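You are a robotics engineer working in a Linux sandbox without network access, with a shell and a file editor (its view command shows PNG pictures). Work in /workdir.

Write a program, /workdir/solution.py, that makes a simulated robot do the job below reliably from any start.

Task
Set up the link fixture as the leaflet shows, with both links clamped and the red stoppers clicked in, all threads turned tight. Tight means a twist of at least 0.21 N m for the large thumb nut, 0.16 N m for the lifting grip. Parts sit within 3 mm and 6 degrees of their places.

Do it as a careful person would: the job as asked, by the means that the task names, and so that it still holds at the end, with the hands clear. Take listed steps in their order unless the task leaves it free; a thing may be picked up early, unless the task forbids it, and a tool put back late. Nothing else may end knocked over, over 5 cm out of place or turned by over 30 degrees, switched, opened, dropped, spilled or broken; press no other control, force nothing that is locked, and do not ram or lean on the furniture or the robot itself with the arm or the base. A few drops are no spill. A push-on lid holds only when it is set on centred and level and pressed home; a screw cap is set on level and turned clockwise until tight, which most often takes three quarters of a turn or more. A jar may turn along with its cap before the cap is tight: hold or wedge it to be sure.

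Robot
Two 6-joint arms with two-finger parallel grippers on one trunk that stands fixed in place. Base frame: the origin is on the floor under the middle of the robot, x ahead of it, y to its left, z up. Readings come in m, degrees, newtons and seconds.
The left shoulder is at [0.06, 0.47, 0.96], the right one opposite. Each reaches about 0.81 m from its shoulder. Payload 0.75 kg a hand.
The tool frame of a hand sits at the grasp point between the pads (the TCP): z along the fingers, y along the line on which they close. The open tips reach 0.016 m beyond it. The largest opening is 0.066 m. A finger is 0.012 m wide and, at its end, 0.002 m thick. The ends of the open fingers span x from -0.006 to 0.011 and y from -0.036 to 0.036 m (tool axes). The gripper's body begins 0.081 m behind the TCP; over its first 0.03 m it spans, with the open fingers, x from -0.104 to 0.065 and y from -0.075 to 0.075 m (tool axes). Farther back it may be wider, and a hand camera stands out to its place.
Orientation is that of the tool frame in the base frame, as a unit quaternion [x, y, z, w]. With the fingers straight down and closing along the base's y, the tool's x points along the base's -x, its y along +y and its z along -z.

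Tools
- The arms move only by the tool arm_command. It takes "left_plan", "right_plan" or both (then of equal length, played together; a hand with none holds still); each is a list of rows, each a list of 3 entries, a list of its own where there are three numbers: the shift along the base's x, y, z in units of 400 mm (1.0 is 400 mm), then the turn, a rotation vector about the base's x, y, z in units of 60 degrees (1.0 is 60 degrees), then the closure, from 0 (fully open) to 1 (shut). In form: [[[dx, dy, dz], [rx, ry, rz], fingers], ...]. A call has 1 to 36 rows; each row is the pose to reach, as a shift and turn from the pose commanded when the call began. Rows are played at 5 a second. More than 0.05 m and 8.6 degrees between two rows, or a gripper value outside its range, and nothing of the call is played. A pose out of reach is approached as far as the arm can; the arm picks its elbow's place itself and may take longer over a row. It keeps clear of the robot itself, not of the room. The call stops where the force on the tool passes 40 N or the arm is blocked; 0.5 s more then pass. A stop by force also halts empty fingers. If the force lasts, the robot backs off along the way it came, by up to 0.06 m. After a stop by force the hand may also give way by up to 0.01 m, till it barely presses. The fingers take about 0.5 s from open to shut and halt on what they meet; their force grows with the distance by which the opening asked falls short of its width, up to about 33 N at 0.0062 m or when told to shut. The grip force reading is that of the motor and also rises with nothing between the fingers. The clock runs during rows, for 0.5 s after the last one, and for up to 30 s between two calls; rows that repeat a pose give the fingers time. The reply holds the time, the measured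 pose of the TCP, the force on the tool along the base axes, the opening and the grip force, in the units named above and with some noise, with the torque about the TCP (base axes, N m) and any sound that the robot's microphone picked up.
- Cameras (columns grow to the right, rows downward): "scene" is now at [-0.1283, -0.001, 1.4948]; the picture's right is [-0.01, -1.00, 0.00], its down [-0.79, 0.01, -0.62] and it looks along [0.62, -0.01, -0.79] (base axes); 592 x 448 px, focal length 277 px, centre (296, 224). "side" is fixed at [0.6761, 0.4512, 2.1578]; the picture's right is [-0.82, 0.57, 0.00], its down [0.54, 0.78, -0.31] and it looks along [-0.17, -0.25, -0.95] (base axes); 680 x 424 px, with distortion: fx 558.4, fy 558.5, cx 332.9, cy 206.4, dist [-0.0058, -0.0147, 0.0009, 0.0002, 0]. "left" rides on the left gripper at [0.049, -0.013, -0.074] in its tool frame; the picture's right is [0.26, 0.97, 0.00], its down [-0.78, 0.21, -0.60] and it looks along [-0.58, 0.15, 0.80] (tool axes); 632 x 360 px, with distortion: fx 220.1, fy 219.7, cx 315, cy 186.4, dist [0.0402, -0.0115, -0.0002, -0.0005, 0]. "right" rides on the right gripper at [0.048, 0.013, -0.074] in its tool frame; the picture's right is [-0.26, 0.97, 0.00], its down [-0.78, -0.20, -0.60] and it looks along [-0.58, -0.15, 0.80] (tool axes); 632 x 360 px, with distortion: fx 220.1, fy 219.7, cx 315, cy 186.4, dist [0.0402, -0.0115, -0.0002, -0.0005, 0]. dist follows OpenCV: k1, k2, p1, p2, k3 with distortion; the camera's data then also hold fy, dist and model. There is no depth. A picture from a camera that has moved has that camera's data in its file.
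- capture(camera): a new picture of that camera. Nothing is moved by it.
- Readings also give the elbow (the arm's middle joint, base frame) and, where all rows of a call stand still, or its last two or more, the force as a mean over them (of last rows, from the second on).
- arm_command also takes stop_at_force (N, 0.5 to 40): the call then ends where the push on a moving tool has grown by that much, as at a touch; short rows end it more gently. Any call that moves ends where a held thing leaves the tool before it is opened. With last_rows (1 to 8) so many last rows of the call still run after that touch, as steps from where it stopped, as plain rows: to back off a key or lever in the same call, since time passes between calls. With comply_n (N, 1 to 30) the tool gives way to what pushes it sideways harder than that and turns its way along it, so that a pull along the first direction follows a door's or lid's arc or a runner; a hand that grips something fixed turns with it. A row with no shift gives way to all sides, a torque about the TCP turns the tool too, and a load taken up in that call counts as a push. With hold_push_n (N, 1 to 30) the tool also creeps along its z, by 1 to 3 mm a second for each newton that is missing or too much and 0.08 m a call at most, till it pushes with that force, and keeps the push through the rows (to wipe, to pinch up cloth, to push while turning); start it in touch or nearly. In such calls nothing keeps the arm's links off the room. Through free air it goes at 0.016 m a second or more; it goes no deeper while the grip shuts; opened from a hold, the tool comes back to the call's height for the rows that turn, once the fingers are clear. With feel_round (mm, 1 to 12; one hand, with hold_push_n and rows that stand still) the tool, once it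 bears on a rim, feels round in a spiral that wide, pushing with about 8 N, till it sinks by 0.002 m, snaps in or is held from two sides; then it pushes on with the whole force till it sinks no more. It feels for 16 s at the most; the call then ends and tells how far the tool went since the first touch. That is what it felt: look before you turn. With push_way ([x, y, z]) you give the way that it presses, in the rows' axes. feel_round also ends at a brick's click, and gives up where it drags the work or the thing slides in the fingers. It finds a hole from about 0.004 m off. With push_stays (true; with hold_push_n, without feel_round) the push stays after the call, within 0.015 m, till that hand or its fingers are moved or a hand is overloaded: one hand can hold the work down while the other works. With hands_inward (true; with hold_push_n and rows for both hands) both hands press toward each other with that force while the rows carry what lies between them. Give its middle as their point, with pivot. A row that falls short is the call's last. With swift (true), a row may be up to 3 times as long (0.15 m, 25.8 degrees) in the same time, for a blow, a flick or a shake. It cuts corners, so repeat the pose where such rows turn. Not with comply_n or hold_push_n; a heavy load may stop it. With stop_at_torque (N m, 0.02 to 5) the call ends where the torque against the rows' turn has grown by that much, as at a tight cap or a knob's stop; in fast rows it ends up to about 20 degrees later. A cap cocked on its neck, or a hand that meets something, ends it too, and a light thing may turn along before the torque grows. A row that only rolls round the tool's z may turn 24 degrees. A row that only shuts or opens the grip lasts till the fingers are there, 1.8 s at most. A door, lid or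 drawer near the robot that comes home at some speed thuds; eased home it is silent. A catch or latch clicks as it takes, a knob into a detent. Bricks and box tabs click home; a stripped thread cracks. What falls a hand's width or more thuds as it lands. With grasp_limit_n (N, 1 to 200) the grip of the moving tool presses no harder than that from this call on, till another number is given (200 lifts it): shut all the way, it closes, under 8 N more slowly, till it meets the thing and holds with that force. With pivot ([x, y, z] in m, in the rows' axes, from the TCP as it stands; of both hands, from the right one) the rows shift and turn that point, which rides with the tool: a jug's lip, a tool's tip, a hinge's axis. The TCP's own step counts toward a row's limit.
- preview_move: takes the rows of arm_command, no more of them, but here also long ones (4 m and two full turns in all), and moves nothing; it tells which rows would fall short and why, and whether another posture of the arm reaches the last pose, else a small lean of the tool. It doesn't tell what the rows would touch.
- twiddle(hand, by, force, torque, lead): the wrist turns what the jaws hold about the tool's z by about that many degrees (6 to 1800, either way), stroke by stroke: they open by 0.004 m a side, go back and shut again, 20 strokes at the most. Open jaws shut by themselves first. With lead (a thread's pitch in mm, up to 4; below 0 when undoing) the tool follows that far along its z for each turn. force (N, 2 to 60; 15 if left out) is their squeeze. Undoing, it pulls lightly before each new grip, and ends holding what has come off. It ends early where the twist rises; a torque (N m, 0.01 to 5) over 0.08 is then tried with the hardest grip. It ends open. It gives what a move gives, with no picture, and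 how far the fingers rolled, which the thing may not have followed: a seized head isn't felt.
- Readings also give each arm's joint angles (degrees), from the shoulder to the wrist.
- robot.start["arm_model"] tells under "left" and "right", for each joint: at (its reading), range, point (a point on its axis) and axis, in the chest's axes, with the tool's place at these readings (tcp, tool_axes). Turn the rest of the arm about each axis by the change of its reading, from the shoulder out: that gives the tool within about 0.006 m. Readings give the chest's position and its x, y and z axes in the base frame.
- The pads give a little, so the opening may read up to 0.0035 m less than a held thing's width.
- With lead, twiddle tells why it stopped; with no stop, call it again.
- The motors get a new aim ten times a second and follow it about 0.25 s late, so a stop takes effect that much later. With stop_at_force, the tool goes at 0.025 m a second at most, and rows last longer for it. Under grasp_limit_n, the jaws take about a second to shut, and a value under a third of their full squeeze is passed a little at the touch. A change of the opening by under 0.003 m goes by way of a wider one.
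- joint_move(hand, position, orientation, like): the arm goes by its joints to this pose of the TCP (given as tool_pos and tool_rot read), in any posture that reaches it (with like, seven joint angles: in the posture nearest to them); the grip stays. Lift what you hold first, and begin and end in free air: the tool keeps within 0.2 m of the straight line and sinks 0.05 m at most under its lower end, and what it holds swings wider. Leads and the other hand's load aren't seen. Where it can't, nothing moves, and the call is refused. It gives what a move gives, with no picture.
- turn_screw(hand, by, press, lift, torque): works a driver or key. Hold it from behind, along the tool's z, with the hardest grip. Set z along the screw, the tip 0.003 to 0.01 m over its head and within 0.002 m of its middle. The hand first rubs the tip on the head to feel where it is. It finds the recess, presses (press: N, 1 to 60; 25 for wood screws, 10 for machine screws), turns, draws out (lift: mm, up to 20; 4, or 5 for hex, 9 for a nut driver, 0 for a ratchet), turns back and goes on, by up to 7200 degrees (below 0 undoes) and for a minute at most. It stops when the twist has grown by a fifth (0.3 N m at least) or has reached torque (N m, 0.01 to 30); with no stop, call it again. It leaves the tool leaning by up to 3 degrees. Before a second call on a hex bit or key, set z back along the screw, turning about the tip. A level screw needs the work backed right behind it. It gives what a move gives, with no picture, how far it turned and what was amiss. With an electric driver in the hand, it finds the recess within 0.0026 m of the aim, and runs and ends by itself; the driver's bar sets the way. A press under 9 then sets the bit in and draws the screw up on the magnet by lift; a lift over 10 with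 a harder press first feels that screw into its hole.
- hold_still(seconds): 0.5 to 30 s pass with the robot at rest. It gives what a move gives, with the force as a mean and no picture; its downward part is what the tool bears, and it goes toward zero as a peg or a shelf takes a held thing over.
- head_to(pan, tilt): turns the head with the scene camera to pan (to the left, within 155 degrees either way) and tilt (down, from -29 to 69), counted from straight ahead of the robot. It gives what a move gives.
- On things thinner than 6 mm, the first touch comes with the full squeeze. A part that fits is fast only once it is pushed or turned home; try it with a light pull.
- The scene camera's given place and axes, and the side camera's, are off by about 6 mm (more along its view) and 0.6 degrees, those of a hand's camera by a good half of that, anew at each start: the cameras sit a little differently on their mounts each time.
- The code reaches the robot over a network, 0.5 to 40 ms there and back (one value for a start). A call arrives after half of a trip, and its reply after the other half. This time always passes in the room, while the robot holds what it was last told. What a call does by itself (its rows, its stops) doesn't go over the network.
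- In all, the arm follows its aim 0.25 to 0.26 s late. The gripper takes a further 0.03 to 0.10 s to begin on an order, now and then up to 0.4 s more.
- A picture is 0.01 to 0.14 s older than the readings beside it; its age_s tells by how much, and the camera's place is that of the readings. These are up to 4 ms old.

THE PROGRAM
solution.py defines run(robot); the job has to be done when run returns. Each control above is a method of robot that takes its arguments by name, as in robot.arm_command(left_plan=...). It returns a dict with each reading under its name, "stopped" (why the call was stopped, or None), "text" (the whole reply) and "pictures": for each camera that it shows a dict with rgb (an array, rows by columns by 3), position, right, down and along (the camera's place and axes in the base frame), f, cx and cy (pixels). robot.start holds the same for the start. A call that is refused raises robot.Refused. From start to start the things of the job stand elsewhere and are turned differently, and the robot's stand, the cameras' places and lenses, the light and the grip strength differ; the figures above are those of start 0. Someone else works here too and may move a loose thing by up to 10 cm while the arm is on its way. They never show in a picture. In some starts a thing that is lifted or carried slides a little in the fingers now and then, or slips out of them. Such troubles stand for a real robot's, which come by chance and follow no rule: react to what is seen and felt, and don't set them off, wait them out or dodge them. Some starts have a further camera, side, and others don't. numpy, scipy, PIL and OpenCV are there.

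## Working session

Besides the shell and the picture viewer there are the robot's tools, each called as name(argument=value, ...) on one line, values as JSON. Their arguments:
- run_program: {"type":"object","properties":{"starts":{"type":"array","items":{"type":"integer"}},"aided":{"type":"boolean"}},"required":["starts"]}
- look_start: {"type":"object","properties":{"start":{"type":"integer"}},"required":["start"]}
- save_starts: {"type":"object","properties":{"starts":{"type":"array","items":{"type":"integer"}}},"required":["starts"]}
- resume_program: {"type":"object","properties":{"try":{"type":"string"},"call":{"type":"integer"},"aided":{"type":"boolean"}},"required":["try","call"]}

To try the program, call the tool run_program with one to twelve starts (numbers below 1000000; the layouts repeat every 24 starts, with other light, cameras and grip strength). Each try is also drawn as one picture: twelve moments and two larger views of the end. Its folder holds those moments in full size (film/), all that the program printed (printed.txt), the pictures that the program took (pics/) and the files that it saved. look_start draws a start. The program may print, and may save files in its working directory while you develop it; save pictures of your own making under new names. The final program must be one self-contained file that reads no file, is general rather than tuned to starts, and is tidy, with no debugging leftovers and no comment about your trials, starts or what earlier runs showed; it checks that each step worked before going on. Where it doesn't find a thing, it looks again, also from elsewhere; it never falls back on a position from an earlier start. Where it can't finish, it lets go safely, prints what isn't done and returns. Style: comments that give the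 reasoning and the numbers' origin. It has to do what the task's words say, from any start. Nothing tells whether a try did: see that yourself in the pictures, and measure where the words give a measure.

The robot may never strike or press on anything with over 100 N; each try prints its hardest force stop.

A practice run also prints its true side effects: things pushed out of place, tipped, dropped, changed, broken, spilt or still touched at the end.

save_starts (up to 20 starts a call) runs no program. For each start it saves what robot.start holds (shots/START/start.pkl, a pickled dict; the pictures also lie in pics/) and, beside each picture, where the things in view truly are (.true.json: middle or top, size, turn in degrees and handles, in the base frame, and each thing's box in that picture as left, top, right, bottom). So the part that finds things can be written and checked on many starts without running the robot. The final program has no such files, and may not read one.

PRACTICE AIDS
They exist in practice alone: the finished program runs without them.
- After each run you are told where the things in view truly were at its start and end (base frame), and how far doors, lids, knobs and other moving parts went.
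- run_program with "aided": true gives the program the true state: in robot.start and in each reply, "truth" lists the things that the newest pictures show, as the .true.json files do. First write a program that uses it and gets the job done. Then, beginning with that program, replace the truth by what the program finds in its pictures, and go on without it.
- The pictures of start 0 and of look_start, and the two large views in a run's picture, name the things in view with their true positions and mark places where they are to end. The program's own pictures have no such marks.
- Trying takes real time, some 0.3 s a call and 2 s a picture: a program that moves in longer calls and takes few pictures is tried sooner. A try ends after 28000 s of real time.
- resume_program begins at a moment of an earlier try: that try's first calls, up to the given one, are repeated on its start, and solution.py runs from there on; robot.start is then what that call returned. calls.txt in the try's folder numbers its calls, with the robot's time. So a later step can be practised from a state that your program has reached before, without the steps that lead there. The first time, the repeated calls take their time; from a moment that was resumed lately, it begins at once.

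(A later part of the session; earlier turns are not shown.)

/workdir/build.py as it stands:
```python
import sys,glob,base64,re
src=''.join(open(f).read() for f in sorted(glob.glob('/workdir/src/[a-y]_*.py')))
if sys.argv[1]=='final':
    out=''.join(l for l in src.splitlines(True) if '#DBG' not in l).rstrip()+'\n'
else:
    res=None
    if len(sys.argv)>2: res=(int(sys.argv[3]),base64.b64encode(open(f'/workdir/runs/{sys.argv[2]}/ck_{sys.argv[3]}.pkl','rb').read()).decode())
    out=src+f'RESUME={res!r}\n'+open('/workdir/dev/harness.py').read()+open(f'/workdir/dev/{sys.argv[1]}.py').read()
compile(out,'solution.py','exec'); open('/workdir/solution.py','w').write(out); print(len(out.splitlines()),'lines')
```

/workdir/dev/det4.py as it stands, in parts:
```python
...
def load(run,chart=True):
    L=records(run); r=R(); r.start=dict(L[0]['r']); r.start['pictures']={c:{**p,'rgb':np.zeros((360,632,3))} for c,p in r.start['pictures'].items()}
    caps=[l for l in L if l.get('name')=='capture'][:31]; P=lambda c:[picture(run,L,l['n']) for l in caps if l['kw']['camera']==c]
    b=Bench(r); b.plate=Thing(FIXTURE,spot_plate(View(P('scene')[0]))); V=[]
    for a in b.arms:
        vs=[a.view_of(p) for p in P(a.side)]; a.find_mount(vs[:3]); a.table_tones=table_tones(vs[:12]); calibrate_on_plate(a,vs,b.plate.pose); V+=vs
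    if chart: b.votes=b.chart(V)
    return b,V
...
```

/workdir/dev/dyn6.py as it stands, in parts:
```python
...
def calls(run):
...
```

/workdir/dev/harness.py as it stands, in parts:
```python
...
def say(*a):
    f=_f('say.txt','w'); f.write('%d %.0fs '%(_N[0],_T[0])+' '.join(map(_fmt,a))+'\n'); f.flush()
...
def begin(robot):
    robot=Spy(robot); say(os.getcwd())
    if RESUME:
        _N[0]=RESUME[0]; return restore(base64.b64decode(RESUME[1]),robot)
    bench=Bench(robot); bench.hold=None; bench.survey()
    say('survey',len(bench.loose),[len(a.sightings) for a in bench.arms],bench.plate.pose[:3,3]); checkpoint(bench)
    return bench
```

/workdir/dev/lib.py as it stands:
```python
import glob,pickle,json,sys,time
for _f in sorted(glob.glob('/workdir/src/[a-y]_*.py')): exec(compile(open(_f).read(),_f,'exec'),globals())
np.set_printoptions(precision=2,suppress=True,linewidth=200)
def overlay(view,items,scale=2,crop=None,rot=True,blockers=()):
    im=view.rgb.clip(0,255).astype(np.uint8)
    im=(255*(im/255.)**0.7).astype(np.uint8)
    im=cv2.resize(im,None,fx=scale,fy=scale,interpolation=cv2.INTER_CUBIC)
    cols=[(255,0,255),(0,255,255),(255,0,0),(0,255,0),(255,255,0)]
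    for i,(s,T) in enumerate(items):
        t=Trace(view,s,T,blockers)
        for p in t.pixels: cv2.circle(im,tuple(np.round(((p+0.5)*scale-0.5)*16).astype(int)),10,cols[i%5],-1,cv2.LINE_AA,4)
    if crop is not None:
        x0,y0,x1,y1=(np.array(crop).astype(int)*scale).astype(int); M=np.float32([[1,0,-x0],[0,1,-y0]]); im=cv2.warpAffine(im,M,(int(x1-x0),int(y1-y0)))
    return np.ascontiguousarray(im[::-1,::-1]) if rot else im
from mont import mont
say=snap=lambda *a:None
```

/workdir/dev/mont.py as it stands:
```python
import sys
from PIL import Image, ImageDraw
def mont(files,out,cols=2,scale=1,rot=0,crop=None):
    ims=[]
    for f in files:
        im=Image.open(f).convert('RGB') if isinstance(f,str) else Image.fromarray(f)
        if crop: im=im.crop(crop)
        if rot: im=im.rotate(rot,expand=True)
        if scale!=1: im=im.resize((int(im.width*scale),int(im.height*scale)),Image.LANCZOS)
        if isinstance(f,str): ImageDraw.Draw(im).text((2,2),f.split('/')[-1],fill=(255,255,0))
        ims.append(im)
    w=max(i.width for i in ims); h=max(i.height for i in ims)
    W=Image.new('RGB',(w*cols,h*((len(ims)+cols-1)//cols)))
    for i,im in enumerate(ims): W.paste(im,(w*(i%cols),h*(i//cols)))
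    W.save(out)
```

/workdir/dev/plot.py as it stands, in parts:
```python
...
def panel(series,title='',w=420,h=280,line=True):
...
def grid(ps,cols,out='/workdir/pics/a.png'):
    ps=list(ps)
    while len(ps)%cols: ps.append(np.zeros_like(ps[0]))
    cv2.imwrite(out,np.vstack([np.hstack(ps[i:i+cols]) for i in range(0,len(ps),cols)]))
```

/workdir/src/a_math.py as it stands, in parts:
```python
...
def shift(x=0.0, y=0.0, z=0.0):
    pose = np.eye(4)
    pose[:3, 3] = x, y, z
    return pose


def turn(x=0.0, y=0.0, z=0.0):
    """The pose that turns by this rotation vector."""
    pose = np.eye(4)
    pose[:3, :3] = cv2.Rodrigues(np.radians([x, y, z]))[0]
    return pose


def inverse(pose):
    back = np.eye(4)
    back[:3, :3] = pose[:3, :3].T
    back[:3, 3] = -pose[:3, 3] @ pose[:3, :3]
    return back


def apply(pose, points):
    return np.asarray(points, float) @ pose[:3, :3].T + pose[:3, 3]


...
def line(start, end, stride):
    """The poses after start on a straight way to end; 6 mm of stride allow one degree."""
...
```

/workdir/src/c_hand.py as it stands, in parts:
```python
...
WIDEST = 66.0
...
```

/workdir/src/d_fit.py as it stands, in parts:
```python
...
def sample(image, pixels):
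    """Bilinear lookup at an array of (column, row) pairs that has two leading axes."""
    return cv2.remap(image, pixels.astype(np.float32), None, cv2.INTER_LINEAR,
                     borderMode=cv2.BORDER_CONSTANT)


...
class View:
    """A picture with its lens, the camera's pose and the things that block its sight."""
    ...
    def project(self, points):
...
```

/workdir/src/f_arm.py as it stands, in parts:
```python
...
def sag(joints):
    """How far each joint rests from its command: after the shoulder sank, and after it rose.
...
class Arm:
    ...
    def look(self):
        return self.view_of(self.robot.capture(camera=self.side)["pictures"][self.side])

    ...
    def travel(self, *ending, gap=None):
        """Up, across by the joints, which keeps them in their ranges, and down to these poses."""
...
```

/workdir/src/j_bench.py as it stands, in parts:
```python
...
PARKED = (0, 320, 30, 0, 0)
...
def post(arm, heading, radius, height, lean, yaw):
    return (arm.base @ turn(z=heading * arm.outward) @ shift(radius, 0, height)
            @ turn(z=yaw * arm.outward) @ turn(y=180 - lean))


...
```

View /workdir/pics/a.png

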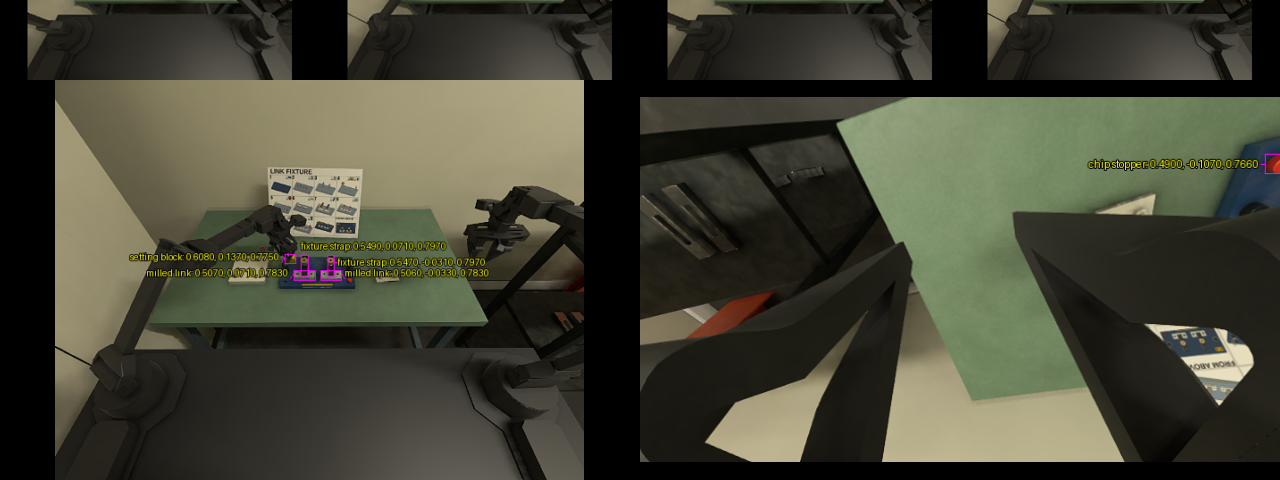

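```bash
cd /workdir && cat > dev/probes.py <<'E'
import sys,re,numpy as np
rows=[]
for run in sys.argv[1:]:
    L=[l.rstrip().split(' ',3) for l in open(f'/workdir/runs/{run}/say.txt') if l[0].isdigit()]
    nums=lambda s:[float(x) for x in re.findall(r'-?\d*\.\d+',s)]
    for i,w in enumerate(L):
        if w[2]=='==': name=w[3].split(' at ')[0][-5:]; side=re.findall(r"\('(\w)\w+', (-?\d+)",w[3])[-1]; k=0
        if w[2]=='probe':
            k+=1; a,b=nums(L[i-2][3]),nums(L[i-1][3]); h=float(w[3])
            if len(a)<7 or len(b)<7: continue
            rows.append((run[9:],int(w[0]),name,''.join(side),k,h,a,b))
for r in rows:
    if r[4]==1: print('%s %d %s %s h%.1f | %4.1f %4.1f %4.1f | t %4.1f %4.1f %4.1f | %4.1f %4.1f'%(*r[:4],r[5],*r[6][:3],*r[7][3:6],*r[7][:2]),'' if r[5]<-2.5 else 'MISS')
E
python dev/probes.py 012_start0 012_start3 012_start14 012_start6
```

```text
0 82 g pin l25 h-0.5 |  0.1 -0.6 -0.9 | t -0.4  1.0  0.2 |  2.3  0.6 MISS
0 103 g pin l15 h-6.8 |  0.4 -0.4  0.9 | t  0.5 -0.8 -0.1 |  0.8 -1.0 
0 120 g pin l30 h-8.1 | -0.1 -1.0 -8.0 | t -0.1 -1.7  1.8 |  0.9 -1.1 
0 137 g pin l10 h-3.8 | -0.6 -1.2 -0.7 | t -0.4 -0.8 -0.2 |  0.7 -0.3 
0 155  post r35 h-0.1 | -1.3  0.7 -0.1 | t  1.1 -1.9  0.8 |  1.6  0.0 MISS
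0 182  post l25 h-4.3 | -2.5 -2.5 -4.4 | t  1.4  1.0  2.3 |  1.4  1.1 
0 217 block l25 h-5.6 | -1.5  0.2 -3.0 | t  0.7  1.6  2.2 |  0.1  0.6 
0 235 l pin r25 h-3.7 | -1.2  0.6 -0.6 | t  0.9 -2.0  0.5 |  0.9 -0.3 
0 252 opper r15 h-5.0 | -4.4 -0.3 -2.7 | t  2.2  1.1 -0.0 |  1.5 -0.2 
0 276 opper l40 h-0.6 | -6.0  1.2 -4.4 | t  0.9 -2.6  1.8 |  0.8 -1.5 MISS
0 336 opper l40 h-2.9 | -0.1 -0.2 -0.7 | t  0.2 -0.9 -0.1 |  1.2 -1.6 
0 376 link r20 h-4.1 | -0.4  1.3 -3.4 | t  1.0 -0.6  1.5 |  0.9 -0.2 
3 82 g pin l15 h-1.9 | -0.9 -1.1 -3.4 | t  0.9  0.5  2.0 |  1.8  0.1 MISS
3 103 g pin l15 h-4.8 |  0.5 -0.9  1.3 | t  0.2  0.9 -0.2 |  0.8  0.2 
3 120 g pin l25 h-1.6 | -1.3  0.1 -0.7 | t  1.0 -1.0  0.4 |  1.4  0.4 MISS
3 146 g pin l15 h-4.6 | -0.5 -1.1  0.1 | t  0.1 -0.6 -0.1 |  1.5 -0.1 
3 163  post l40 h-2.8 | -1.1 -2.6 -3.4 | t  0.6  1.4  1.8 |  1.2  1.4 
3 180  post l40 h0.1 |  0.4 -0.1 -0.7 | t -0.1 -1.5  0.7 |  1.9  0.1 MISS
3 206 block l20 h-4.8 | -0.3 -0.4 -3.1 | t  0.6  1.3  1.9 |  0.7  0.2 
3 224 l pin r35 h-1.5 | -1.3  0.1  0.3 | t  2.2  1.8 -1.1 |  1.5  0.4 MISS
3 285 l pin r35 h-6.6 | -1.6 -2.4 -9.2 | t  0.5  3.4  1.9 | -0.5 -2.0 
3 302 opper r15 h-3.6 | -0.9 -0.2 -1.2 | t  0.2  1.3 -0.2 |  1.4 -0.1 
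3 326 opper l10 h-3.5 | -2.4  0.1 -2.5 | t  1.2  0.1  0.8 |  0.8  0.5 
3 349 link l20 h-9.5 | -1.8  1.3 -4.4 | t  1.3 -1.7  2.0 | -0.8 -0.2 
3 367 link l0 h-7.0 |  0.2  0.7 -1.3 | t  0.7 -1.6  0.7 |  1.2 -0.3 
3 402 strap l35 h-0.4 |  0.0  1.8 -6.6 | t -0.8 -2.1  0.0 |  0.6  1.9 MISS
3 441 strap l15 h-1.7 |  0.4  2.1  0.3 | t  1.8 -0.7  1.5 |  1.2  1.1 MISS
3 463 asher l35 h-2.2 | -0.2  0.8  0.1 | t -0.3 -0.3 -0.6 |  1.2  1.1 MISS
3 523 asher r30 h-1.5 | -0.3 -0.4 -6.6 | t -0.1  1.9  2.6 |  1.6 -0.0 MISS
14 82 g pin l20 h-1.8 |  0.8  0.1 -0.1 | t  0.5 -1.8 -0.2 |  1.8  0.3 MISS
14 108 g pin l15 h-2.5 | -0.4 -0.2  0.3 | t  0.1  0.2 -0.4 |  1.5  0.7 MISS
14 129 g pin l40 h0.4 | -1.1  0.8 -0.5 | t  1.3 -2.8  0.8 |  1.8 -1.3 MISS
14 150 g pin l50 h-4.7 | -1.6 -1.9 -2.1 | t  0.9  0.8  0.9 |  0.3 -0.4 
14 168  post r35 h-5.2 | -0.7 -0.8 -1.0 | t  1.0 -0.1  1.6 |  1.5 -0.8 
14 186  post l25 h-6.3 |  0.5  0.9 -0.1 | t  0.6 -0.0  0.2 |  1.2  0.9 
14 221 block l25 h-6.0 |  0.3  0.1 -1.1 | t  0.3  1.9  1.2 |  0.1  0.6 
14 255 l pin r25 h-6.5 |  0.5  0.8  0.1 | t  0.8  0.5  1.2 |  1.1  0.2 
14 290 opper r15 h-5.5 | -1.3 -0.4  0.1 | t  0.6 -1.1 -0.1 |  0.6 -0.4 
14 315 opper l10 h1.7 | -16.9 -3.7 -3.5 | t  1.1  1.3  1.2 | -16.1 -2.6 MISS
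6 82 g pin l25 h-3.8 |  0.4 -0.9 -0.6 | t -0.5  0.2  0.3 |  0.5 -0.3 
6 99 g pin l15 h-5.8 |  0.1 -0.6  0.2 | t -0.5  0.4 -1.0 |  0.4 -0.2 
6 116 g pin l35 h-5.9 | -0.2  0.4 -0.5 | t -0.1 -0.6 -0.6 |  0.7 -0.4 
6 171 g pin l50 h-1.0 |  0.1 -0.2  0.1 | t -0.3  0.3 -0.2 |  0.5 -0.9 MISS
6 193  post r35 h-1.1 | -0.6 -2.9 -2.5 | t  0.3  1.6  1.5 |  1.3 -0.8 MISS
6 254  post r35 h3.3 | -0.3  0.9 -2.3 | t  0.2 -2.9  1.1 |  3.1 -0.7 MISS
6 316  post r35 h3.5 |  0.7 -2.4 -2.6 | t -0.2  0.3  1.5 |  2.8 -2.4 MISS
6 350  post r35 h29.8 |  6.3 -0.5 25.2 | t -3.3 -1.4 -3.2 |  9.4 -2.1 MISS
```

```bash
cd /workdir && export OMP_NUM_THREADS=1; awk '$1>=269 && $1<=290' runs/012_start0/say.txt | grep -v "plate\|miss" | cut -c1-110;  awk '$1>=307 && $1<=322' runs/012_start14/say.txt | grep -v "plate\|miss" | cut -c1-110; cd dev; rm ../pics/a.png; python sn.py 45 3.5 012_start0:270,274,274-,288 012_start14:308,312,312-,327
```

```text
270 428s closed 16.70 18.00 [-1.3 -1.1 -1.5]
271 428s held 0.33 [3.1 .36 .31 -.08 -.39 -.01] 16.70
274 434s SLID 0.47 0.67
274 434s held 0.67 [-4.0 -.03 2.2 .10 -3.2 -.02] 16.70
276 437s probe -0.58
277 437s held 0.55 [.00 .08 .76 -1.8 6.5 .00] 16.70
279 440s held 0.56 [-.38 -.00 .12 -.19 .19 -.00] 16.70
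281 443s probe 0.89
282 443s held 0.50 [1.8 .25 -.52 1.0 .36 -.03] 16.70
284 446s held 0.55 [-.71 -.19 .14 -.20 .02 -.01] 16.70
286 449s probe 0.17
287 449s held 0.52 [.34 .07 .03 .85 -.18 -.01] 16.70
289 451s held 0.54 [-.69 -.28 .08 -.21 .17 -.01] 16.70
308 494s closed 16.40 18.00 [-.26 -.21 .00]
309 494s held 0.70 [1.2 .36 .18 .05 .09 .01] 16.40
312 500s SLID 0.62 0.82
312 500s held 0.82 [-1.9 -.88 3.4 6.8 -32.3 -.43] 16.40
315 513s probe 1.68
316 513s held 0.67 [.06 -.21 -1.4 .19 -.87 -.02] 16.40
318 516s held 0.77 [.00 -.01 .18 .04 -.27 -.00] 16.40
320 518s probe 1.21
321 518s held 0.77 [.20 -.04 -1.0 .27 -1.9 -.01] 16.40
```

View /workdir/pics/a.png

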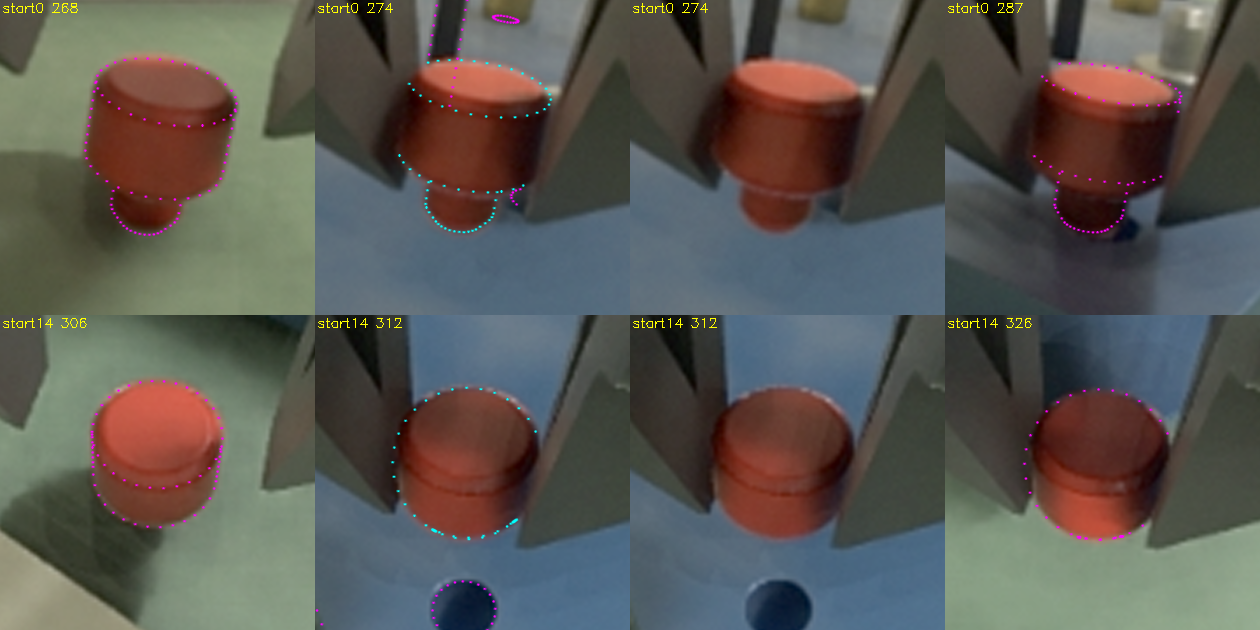

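```bash
cd /workdir && export OMP_NUM_THREADS=1; awk '$1>=274 && $1<=308' runs/012_start0/say.txt | grep  "plate\|miss" | cut -c1-70 | cut -d' ' -f1,3- | paste - - - ; echo; awk '$1>=186 && $1<=224' runs/012_start6/say.txt | cut -d' ' -f1,3- | cut -c1-60 | paste - - -
```

```text
274 plate 0.82 [-.14 .50 -.24]	275 miss [-6.0 1.2 -4.4] [-1.1 -1.5 .23] 1.30	276 miss [.78 -1.5 5.9] [.88 -2.6 1.8] 7.60
279 plate 0.83 [-.11 .77 -.11]	280 miss [.52 .67 .17] [-.56 .50 -.21] 1.30	281 miss [3.1 .18 7.4] [-.82 -.17 -.28] 7.80
284 plate 0.83 [.02 .64 -.23]	285 miss [-3.1 1.4 -3.1] [.47 -.06 .43] 2.10	286 miss [1.5 .18 6.7] [2.0 -1.4 1.7] 9.50
289 plate 0.84 [.10 .39 -.20]	290 miss [.54 .31 -.66] [1.3 .72 .55] 0.90	291 miss [2.9 .12 7.1] [1.1 .42 .81] 8.10
294 plate 0.84 [.06 .26 -.21]	295 miss [-1.5 1.6 -1.8] [1.2 -.56 .60] 1.50	296 miss [2.2 -.49 6.4] [1.9 -2.1 1.3] 9.40
299 plate 0.83 [-.32 .38 -.25]	300 miss [-1.1 -.22 -.11] [-.55 -1.2 -.56] 1.20	301 miss [2.1 -1.1 7.0] [-.02 -1.0 -.51] 7.50
304 plate 0.83 [-.08 .38 -.15]	305 miss [1.2 1.4 -.32] [-.01 .18 -.51] 1.80	306 miss [3.3 1.0 7.1] [-.61 -1.2 -.39] 8.00
308 TROUBLE the red stopper at x -58, y 127 mm on the plate would		

186 miss [.16 -1.1 1.0] [-.20 .88 -.92] 1.10	187 closed 18.80 20.00 [-1.0 .56 -.08]	188 held 0.63 [1.0 -.21 .64 .12 -.02 -.02] 18.80
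191 held 0.60 [.75 -.05 .15 .30 1.5 -.01] 18.80	191 plate 0.77 [.09 -.51 .20]	192 miss [-.59 -2.9 -2.5] [.03 -1.3 .49] 0.20
193 miss [1.3 -.84 5.4] [.32 1.6 1.5] 2.70	193 probe -1.08	195 held 0.58 [-.28 .00 .04 .07 .36 -.04] 18.80
195 plate 0.78 [.16 -.33 -.00]	196 miss [.14 .16 -.19] [.23 -.77 .38] 0.30	197 miss [1.1 -.84 5.4] [.16 -.93 .45] 1.80
197 probe -1.08	198 held 0.43 [-.64 .19 .39 1.4 3.6 .00] 18.80	200 held 0.51 [.51 -.24 .17 -1.0 2.5 -.01] 18.80
200 plate 0.77 [.14 -.52 .11]	201 miss [-1.4 1.5 -12.3] [.20 1.3 .28] -0.30	202 miss [.51 1.3 -1.4] [.88 -.21 1.9] 4.40
202 probe -7.93	203 miss [-.10 .06 7.8] [.88 -.21 1.9] 7.70	203 lowered 3.79
205 held 0.29 [-.19 .11 .08 -.04 -.75 .03] 18.80	205 plate 0.26 [-.18 -1.1 .75]	206 miss [-5.9 .42 -10.9] [2.0 -3.0 1.6] -0.10
207 miss [-1.8 -1.7 -1.6] [4.0 -3.4 3.2] 5.20	207 probe -8.21	208 miss [.05 -2.2 9.0] [4.0 -3.4 3.2] 13.70
208 lowered 4.96	210 held 0.63 [-1.1 .00 -.41 -.59 2.5 -.00] 18.80	210 plate 0.36 [-.42 -1.0 -2.5]
211 miss [.30 -1.1 -2.8] [.37 .66 .53] 5.80	212 miss [2.8 -1.1 9.9] [.22 1.7 1.6] 8.70	212 probe 3.43
213 held 0.28 [-1.2 -.12 -2.9 .28 -2.4 -.02] 18.80	215 held 0.31 [.57 .09 -.11 -.31 -.81 .03] 18.80	215 plate 0.36 [-1.0 -.30 -1.8]
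216 miss [-2.5 .09 -4.3] [.56 -3.1 .68] 0.90	217 miss [2.2 -.52 6.5] [1.8 -3.1 2.3] 5.00	217 probe 0.05
218 held 0.26 [1.8 -.12 -.07 -.35 -.88 -.02] 18.80	220 held 0.33 [.22 .01 -.17 -.17 .34 -.04] 18.80	220 plate 0.37 [-.51 -.47 -2.4]
221 miss [-.71 -2.3 -.52] [.24 -.88 .46] 0.70	222 miss [2.2 -.27 6.5] [.60 1.4 .67] 4.80	222 probe 0.06
223 held 0.27 [-.30 -.08 .00 .19 -.46 -.09] 18.80	224 TROUBLE the heel post at x 38, y -52 mm on the plate wou	
```

```bash
cd /workdir && cat dev/dyn6.py | head -30; cat dev/plot.py | head -40
```

```text
from sn import *
def calls(run):
    out=[]; C={}; last=None
    for l in records(run):
        if l.get('name') in (None,'capture'): continue
        kw=l.get('kw',{}); r=l['r']
        J=lambda r,s:joints_for(inverse(shift(60,470*(1 if s=='left' else -1),960))@read_pose(r,s))
        if l['name']=='joint_move':
            s=kw['hand']; C[s]=inverse(shift(60,470*(1 if s=='left' else -1),960))@read_pose({s+'_tool_pos':kw['position'],s+'_tool_rot':kw['orientation']},s)
        elif l['name']=='arm_command':
            s='left' if 'left_plan' in kw else 'right'; P=[C[s]]
            for m,t,_ in kw[s+'_plan']:
                p=turn(*np.array(t)*60)@C[s]; p[:3,3]=C[s][:3,3]+np.array(m)*400; P.append(p)
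            C[s]=P[-1]
            out.append(dict(n=l['n'],side=s,c=joints_for(np.array(P)),q0=J(last,s),q=J(r,s),t0=last['time_s'],t=r['time_s'],stopped=r['stopped'],force=r[s+'_force'],torque=r[s+'_torque'],gap=r[s+'_finger_gap']))
        last=r
    return out
if __name__=='__main__':
    for d in calls('009_start0'):
        if 170<=d['n']<=181 or 190<=d['n']<=197 or 235<=d['n']<=248:
            up,dn=trailing(d['q']); e=d['q']-d['c'][-1]
            print(d['n'],len(d['c'])-1,'%.1f'%(d['t']-d['t0']),' | '.join('%6.2f %6.2f: %5.2f (%5.2f %5.2f)'%((d['c'][-1]-d['c'][max(0,len(d['c'])-4)])[k],(d['q']-d['q0'])[k],e[k],up[k],dn[k]) for k in (0,1,2,4)))
import numpy as np, cv2
COL=[(200,0,0),(0,0,220),(0,150,0),(200,0,200),(0,150,200),(150,150,0),(0,0,0),(120,120,120)]
def panel(series,title='',w=420,h=280,line=True):
    im=np.full((h,w,3),255,np.uint8)
    xs=np.concatenate([np.asarray(s[0],float) for s in series]); ys=np.concatenate([np.asarray(s[1],float) for s in series])
    x0,x1,y0,y1=xs.min(),xs.max()+1e-9,ys.min(),ys.max()+1e-9
    T=lambda x,y:(int(45+(x-x0)/(x1-x0)*(w-55)),int(h-20-(y-y0)/(y1-y0)*(h-40)))
    def ticks(a,b):
        s=10**np.floor(np.log10((b-a)/2)); s*=1 if (b-a)/s<6 else 2 if (b-a)/s<12 else 5
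        return np.arange(np.ceil(a/s),b/s)*s
    for y in ticks(y0,y1): cv2.line(im,T(x0,y),T(x1,y),(220,220,220)); cv2.putText(im,'%g'%round(y,4),(2,T(x0,y)[1]+4),0,0.35,(0,0,0))
    for x in ticks(x0,x1): cv2.line(im,T(x,y0),T(x,y1),(220,220,220)); cv2.putText(im,'%g'%round(x,4),(T(x,y0)[0]-8,h-5),0,0.35,(0,0,0))
    for i,s in enumerate(series):
        P=[T(x,y) for x,y in zip(s[0],s[1])]
        for p in P: cv2.circle(im,p,2,COL[i%8],-1)
        if line: cv2.polylines(im,[np.int32(P)],False,COL[i%8],1,cv2.LINE_AA)
    cv2.putText(im,title,(50,13),0,0.45,(0,0,0)); return im
def grid(ps,cols,out='/workdir/pics/a.png'):
    ps=list(ps)
    while len(ps)%cols: ps.append(np.zeros_like(ps[0]))
    cv2.imwrite(out,np.vstack([np.hstack(ps[i:i+cols]) for i in range(0,len(ps),cols)]))
```

```bash
cd /workdir/dev && export OMP_NUM_THREADS=1; cat > dyn14.py <<'E'
from dyn6 import *
from plot import *
def data(runs):
    D=[]
    for run in runs:
        C=calls(run); idx={c['n']:i for i,c in enumerate(C)}
        L=[l.rstrip().split(' ',3) for l in open(f'/workdir/runs/{run}/say.txt') if l[0].isdigit()]
        for i,w in enumerate(L):
            if w[2]=='probe': k=idx[int(w[0])]; D.append(('ins',C[k-2],C[k-1],C[k],float(w[3]),run))
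            if w[2]=='closed': k=idx[int(w[0])]; D.append(('pick',C[k-2],C[k-1],None,0,run))
    return D
if __name__=='__main__':
    D=data(['012_start%d'%s for s in (0,3,5,6,14,20)]); pickle.dump(D,open('/tmp/D14.pkl','wb')); ps=[]
    for j in (0,1,2,4):
        for which in (1,2):
            S=[]
            for kind in ('ins','pick'):
                d=[x[which] for x in D if x[0]==kind]
                S.append((np.clip([(c['c'][-1]-c['c'][max(0,len(c['c'])-5) if which==1 else 0])[j] for c in d],-3,3),np.clip([(c['q']-c['c'][-1]-sag(c['q'])[0])[j] for c in d],-1.5,1.5)))
            ps.append(panel(S,f'joint {j} '+('arrive' if which==1 else 'descend'),320,230,False))
    grid(ps[0::2]+ps[1::2],4)
E
rm -f ../pics/a.png; python dyn14.py
```

```text
(no output)
```

View /workdir/pics/a.png

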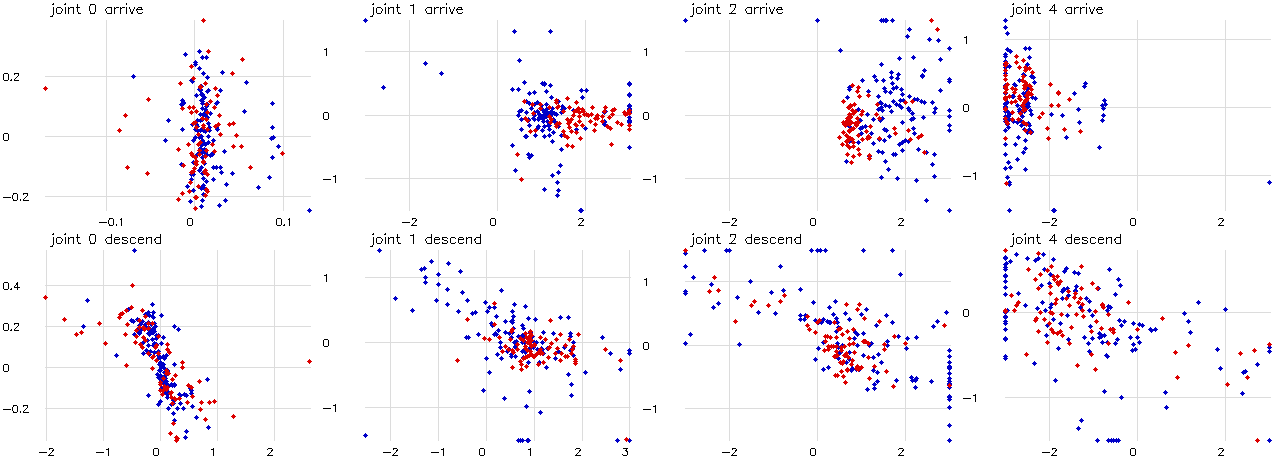

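```bash
cd /workdir/dev && export OMP_NUM_THREADS=1; cat > held1.py <<'E'
from sn import *
import collections
S=collections.defaultdict(list)
for s in (0,3,5,6,14,20):
    run='012_start%d'%s; prev=''
    for l in open(f'/workdir/runs/{run}/say.txt'):
        w=l.split(' ',3)
        if len(w)<4: continue
        if w[2]=='==': name=w[3].split(' at ')[0]; lean=w[3].split("', ")[1].split(')')[0]
        if w[2]=='held' and prev=='closed': S[name].append('%d:%s l%s %s'%(s,w[0],lean,' '.join(w[3].replace('[','').split()[:2])))
        prev=w[2]
for k,v in S.items(): print(k,'; '.join(v[:9]))
E
python held1.py
```

```text
locating pin 0:77 l25 0.58 .03; 0:98 l15 0.66 .53; 0:115 l30 0.62 .15; 0:132 l10 0.58 .70; 3:77 l15 0.65 1.4; 3:98 l15 0.60 .86; 3:115 l25 0.55 1.4; 3:141 l15 0.59 1.0; 5:77 l20 0.56 -.06
heel post 0:150 l35 0.37 1.2; 0:177 l25 0.69 .53; 3:158 l40 0.58 .79; 3:175 l40 0.54 2.0; 6:188 l35 0.63 1.0; 6:249 l35 0.57 1.5; 6:311 l35 0.57 .74; 6:345 l35 0.62 .59; 14:163 l35 0.66 .14
setting block 0:195 l15 0.81 .77; 0:212 l25 0.85 .24; 3:201 l20 0.82 1.5; 14:199 l10 0.84 -.77; 14:216 l25 0.88 1.0; 20:233 l15 0.88 1.0; 20:250 l25 0.80 -.68
datum ball pin 0:230 l25 0.58 1.9; 3:219 l35 0.47 .93; 3:280 l35 0.41 1.4; 14:233 l30 0.58 1.0; 14:250 l25 0.66 -.79
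red stopper 0:247 l15 0.78 .90; 0:271 l40 0.33 3.1; 0:331 l40 0.53 1.7; 3:297 l15 0.55 .47; 3:321 l10 0.63 1.2; 14:268 l10 0.77 .80; 14:285 l15 0.74 -.28; 14:309 l10 0.70 1.2; 20:279 l10 0.68 .71
link 0:354 l15 0.69 -.23; 0:371 l20 0.79 1.7; 3:344 l20 0.87 1.2; 3:361 l0 0.87 -.32; 20:319 l20 0.88 .76; 20:337 l20 0.75 1.0
strap 3:380 l20 0.70 .66; 3:397 l35 0.62 -.52; 3:419 l15 0.69 .72; 3:436 l15 0.69 .04; 20:356 l-20 0.74 .09; 20:378 l15 0.64 -.55; 20:395 l20 0.76 .03
washer 3:458 l35 0.80 2.9; 3:518 l30 0.59 1.2; 20:413 l25 0.82 2.4; 20:439 l40 0.88 1.6
thumb nut 20:470 l25 0.89 .92; 20:643 l15 0.85 .24; 20:660 l20 0.90 -1.0
lifting grip 20:816 l15 0.75 .91; 20:917 l15 0.72 .56; 20:934 l15 0.67 -1.0
```

```bash
cd /workdir/dev && export OMP_NUM_THREADS=1; rm ../pics/a.png; python sn.py 58 2.7 012_start0:115,150 012_start3:219,458,466,470 012_start20:470,816
```

```text
(no output)
```

View /workdir/pics/a.png

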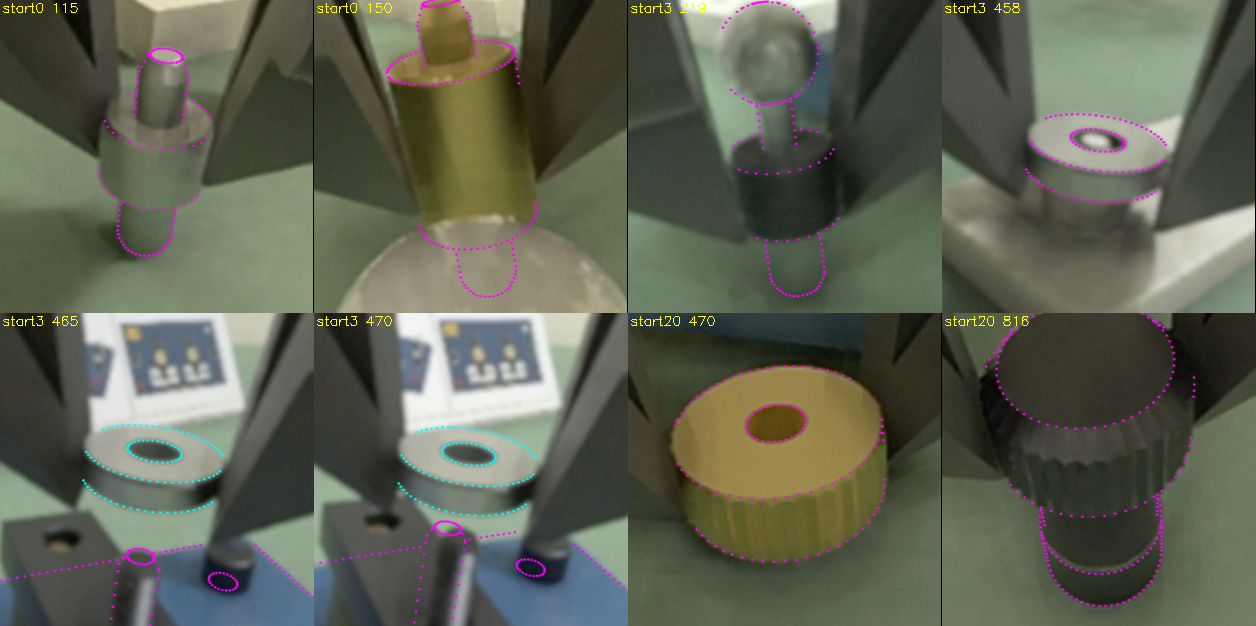

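```bash
cd /workdir/dev && export OMP_NUM_THREADS=1; awk '$1>=461 && $1<=480' ../runs/012_start3/say.txt | cut -d' ' -f1,3- | cut -c1-52 | paste - - -; awk '$1>=416 && $1<=458' ../runs/012_start20/say.txt | grep -A1 probe | grep -v "^--"| cut -d' ' -f1,3- | cut -c1-52 | paste - - - -;  rm ../pics/a.png; python sn.py 50 3.1 012_start3:468-,478-,483-,488- 012_start20:423-,449-,454-,456
```

```text
461 held 0.81 [.17 -.08 -.18 .03 .23 -.03] 21.80	461 plate 0.82 [-3.1 -.55 .15]	462 miss [-.16 .82 .12] [-.37 .49 -.51] 0.90
463 miss [1.2 1.1 4.3] [-.29 -.33 -.55] 5.70	463 probe -2.17	465 held 0.82 [.16 -.03 -.08 -.19 -.08 -.02] 21.80
465 plate 0.83 [-3.5 -.61 .17]	466 miss [.76 1.8 .92] [.23 -.03 -.59] 1.00	467 miss [1.6 -.20 4.3] [-.15 -1.8 -1.0] 4.90
467 probe -2.21	468 held 0.34 [2.8 -.28 2.2 1.6 .18 -.04] 21.80	470 SLID 0.33 0.80
470 held 0.80 [-1.5 .40 -2.7 -1.3 -1.1 .90] 21.80	470 plate 0.56 [-.64 1.3 -.19]	471 miss [-2.3 .02 -3.8] [.37 -.13 -.03] 0.30
472 miss [.34 1.0 4.0] [1.5 -.16 1.5] 3.40	472 probe -2.52	473 miss [4.5 .86 11.7] [1.5 -.16 1.5] 6.60
473 lowered 17.78	475 held 0.81 [-.10 .01 .01 -.11 .13 -.01] 21.80	475 plate 0.74 [-2.5 -1.0 -.40]
476 miss [.11 .38 .18] [-.01 -1.5 -.07] 1.00	477 miss [1.4 -.40 4.0] [-.07 -1.8 -.14] 4.70	477 probe -2.44
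478 held 0.28 [3.4 .12 3.0 .67 -4.1 .05] 21.80	480 SLID 0.28 0.69	480 held 0.69 [-2.9 .04 -3.0 -.75 3.9 -.00] 21.80
480 plate 0.84 [-2.7 -.87 -1.2]		
418 probe -2.41	420 held 0.79 [-.15 .03 .11 -.02 .09 -.00] 21.60	422 probe -2.39	423 held 0.76 [-2.0 .18 1.4 -.45 1.6 .11] 21.60
427 probe -5.22	428 miss [.02 -.55 1.8] [-.09 -2.6 .03] 4.80	444 probe -0.81	446 held 0.80 [.34 -.06 -.01 -.06 -1.0 -.02] 21.60
448 probe -2.09	449 held 0.70 [-2.4 .36 1.0 .40 .86 .09] 21.60	453 probe -1.77	454 held 0.65 [-1.6 .32 .72 .40 .59 .05] 21.60
458 probe -7.82			
```

View /workdir/pics/a.png

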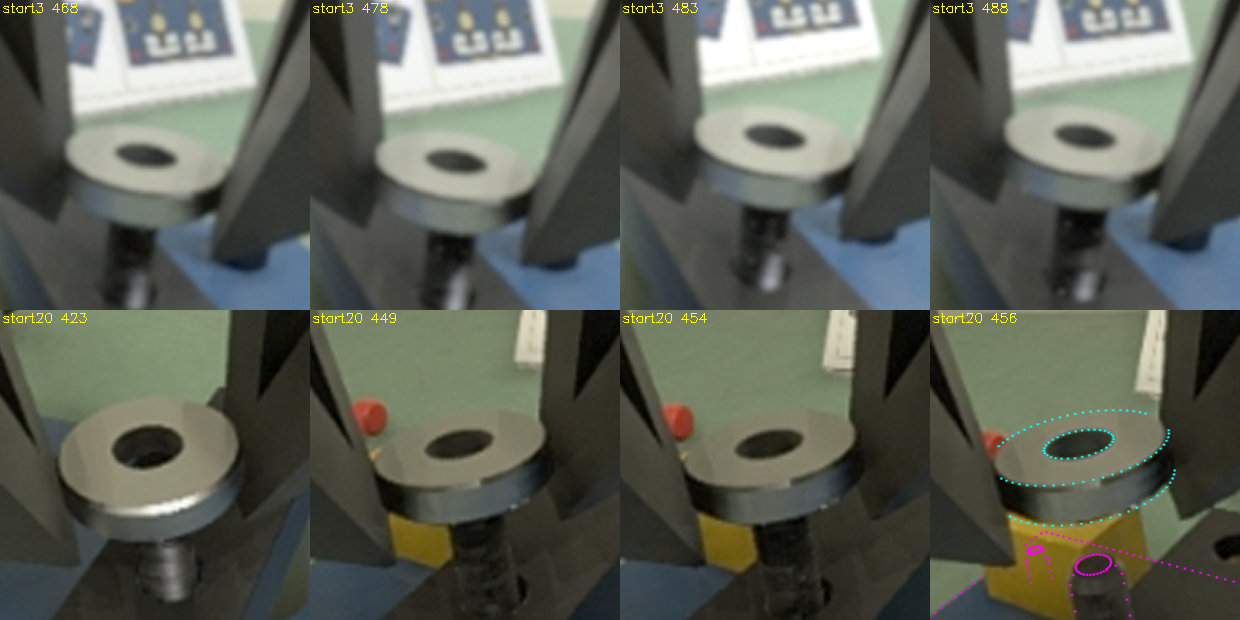

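```bash
cd /workdir && export OMP_NUM_THREADS=1; cat > dev/exp13.py <<'E'
def run(robot):
    bench=begin(robot); L,R=bench.arms
    R.travel(post(R,*PARKED))
    tip=np.array([400,130,930.])
    # the right camera looks level at the left gripper's body
    def cam(h):
        return shift(400,-130,h)@turn(z=90)@turn(y=180-35)
    out=[]
    L.travel(shift(*tip)@turn(z=-45)@turn(y=180),gap=WIDEST)
    R.travel(cam(975),gap=WIDEST)
    for yaw in (-180,-135,-90,-45,0,45,90):
        L.travel(shift(*tip)@turn(z=yaw)@turn(y=180),gap=WIDEST if yaw!=90 else 18)
        v=R.look(); out.append((v.rgb.astype(np.uint8),v.pose,v.focal,v.centre,v.dist,L.pose,L.gap))
    pickle.dump(out,open('body.pkl','wb'))
E
python build.py exp13 012_start0 69
```

```text
1755 lines
```

resume_program(try="012_start0", call=69)

```text
start 0: the program ran to its end; ended at 135 s after 17 calls; force stops 0; side effects: none; picture: runs/013_start0/film.png
truly, at the start (base frame, m): locating pin middle [0.348, 0.277, 0.758], turned -37.0 degrees; locating pin middle [0.63, 0.438, 0.758], turned -116.0 degrees; locating pin middle [0.441, 0.415, 0.758], turned 56.0 degrees; locating pin middle [0.437, 0.166, 0.758], turned 56.0 degrees; heel post middle [0.464, 0.362, 0.766], turned 22.0 degrees; heel post middle [0.388, 0.092, 0.766], turned 90.0 degrees; datum ball pin middle [0.352, 0.038, 0.765], turned -39.0 degrees; setting block middle [0.442, -0.359, 0.752], turned 158.0 degrees; milled link middle [0.532, 0.508, 0.748], turned -14.0 degrees; fixture strap middle [0.361, -0.051, 0.746], turned 23.0 degrees; thick washer middle [0.389, -0.19, 0.758], turned -89.0 degrees; milled link middle [0.73, 0.36, 0.748], turned -77.0 degrees; fixture strap middle [0.597, -0.308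, 0.746], turned 161.0 degrees; thick washer middle [0.39, -0.246, 0.758], turned -89.0 degrees; chip stopper middle [0.706, 0.166, 0.749], turned 132.0 degrees; chip stopper middle [0.442, -0.054, 0.749], turned -8.0 degrees
truly, at the end (base frame, m): locating pin middle [0.348, 0.277, 0.758], turned -37.0 degrees; locating pin middle [0.63, 0.438, 0.758], turned -116.0 degrees; locating pin middle [0.441, 0.415, 0.758], turned 56.0 degrees; locating pin middle [0.437, 0.166, 0.758], turned 56.0 degrees; heel post middle [0.464, 0.362, 0.766], turned 22.0 degrees; heel post middle [0.388, 0.092, 0.766], turned 90.0 degrees; datum ball pin middle [0.352, 0.038, 0.765], turned -39.0 degrees; setting block middle [0.442, -0.359, 0.752], turned 158.0 degrees; milled link middle [0.532, 0.508, 0.748], turned -14.0 degrees; fixture strap middle [0.361, -0.051, 0.746], turned 23.0 degrees; thick washer middle [0.389, -0.19, 0.758], turned -89.0 degrees; milled link middle [0.73, 0.36, 0.748], turned -77.0 degrees; fixture strap middle [0.597, -0.308, 0.746], turned 161.0 degrees; thick washer middle [0.39, -0.246, 0.758], turned -89.0 degrees; chip stopper middle [0.706, 0.166, 0.749], turned 132.0 degrees; chip stopper middle [0.442, -0.054, 0.749], turned -8.0 degrees
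```

```bash
cd /workdir/dev && export OMP_NUM_THREADS=1; cat > body1.py <<'E'
from lib import *
O=pickle.load(open('/workdir/runs/013_start0/body.pkl','rb')); V=[]
for rgb,pose,f,c,d,T,gap in O:
    v=View(dict(rgb=rgb,f=f[0],fy=f[1],cx=c[0],cy=c[1],dist=d,right=pose[:3,0],down=pose[:3,1],along=pose[:3,2],position=pose[:3,3]/1000)); v.T=T; v.gap=gap; V.append(v)
def ortho(v,axis):
    # picture re-projected on the tool's plane that holds z and the given axis; 2 px per mm
    u,w=np.meshgrid(np.arange(-120,100,.5),np.arange(-170,25,.5)); P=np.zeros(u.shape+(3,)); P[...,axis]=u; P[...,2]=w
    im=(255*(sample(v.rgb,v.project(apply(v.T,P)))/255)**.5).astype(np.uint8)
    for k in range(-100,100,20): cv2.line(im,((k+120)*2,0),((k+120)*2,8),(255,255,0)); cv2.putText(im,str(k),((k+120)*2-10,20),0,.35,(255,255,0))
    for k in range(-160,25,20): cv2.line(im,(0,(k+170)*2),(8,(k+170)*2),(255,255,0)); cv2.putText(im,str(k),(10,(k+170)*2+4),0,.35,(255,255,0))
    return im
if __name__=='__main__':
    for v in V: print(apply(inverse(v.T),v.pose[:3,3]))
    mont([ortho(V[i],a) for i,a in ((0,0),(4,0),(1,0),(2,1),(6,1),(3,0))],'/workdir/pics/a.png',cols=3)
E
rm ../pics/a.png; python body1.py
```

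```text
[-14.64 345.64 -82.17]
[-251.79  236.68  -74.14]
[-344.95  -13.88  -69.28]
[-233.57 -253.69  -70.46]
[  15.25 -345.35  -77.01]
[ 253.78 -235.73  -79.97]
[345.89  10.24 -82.99]
```

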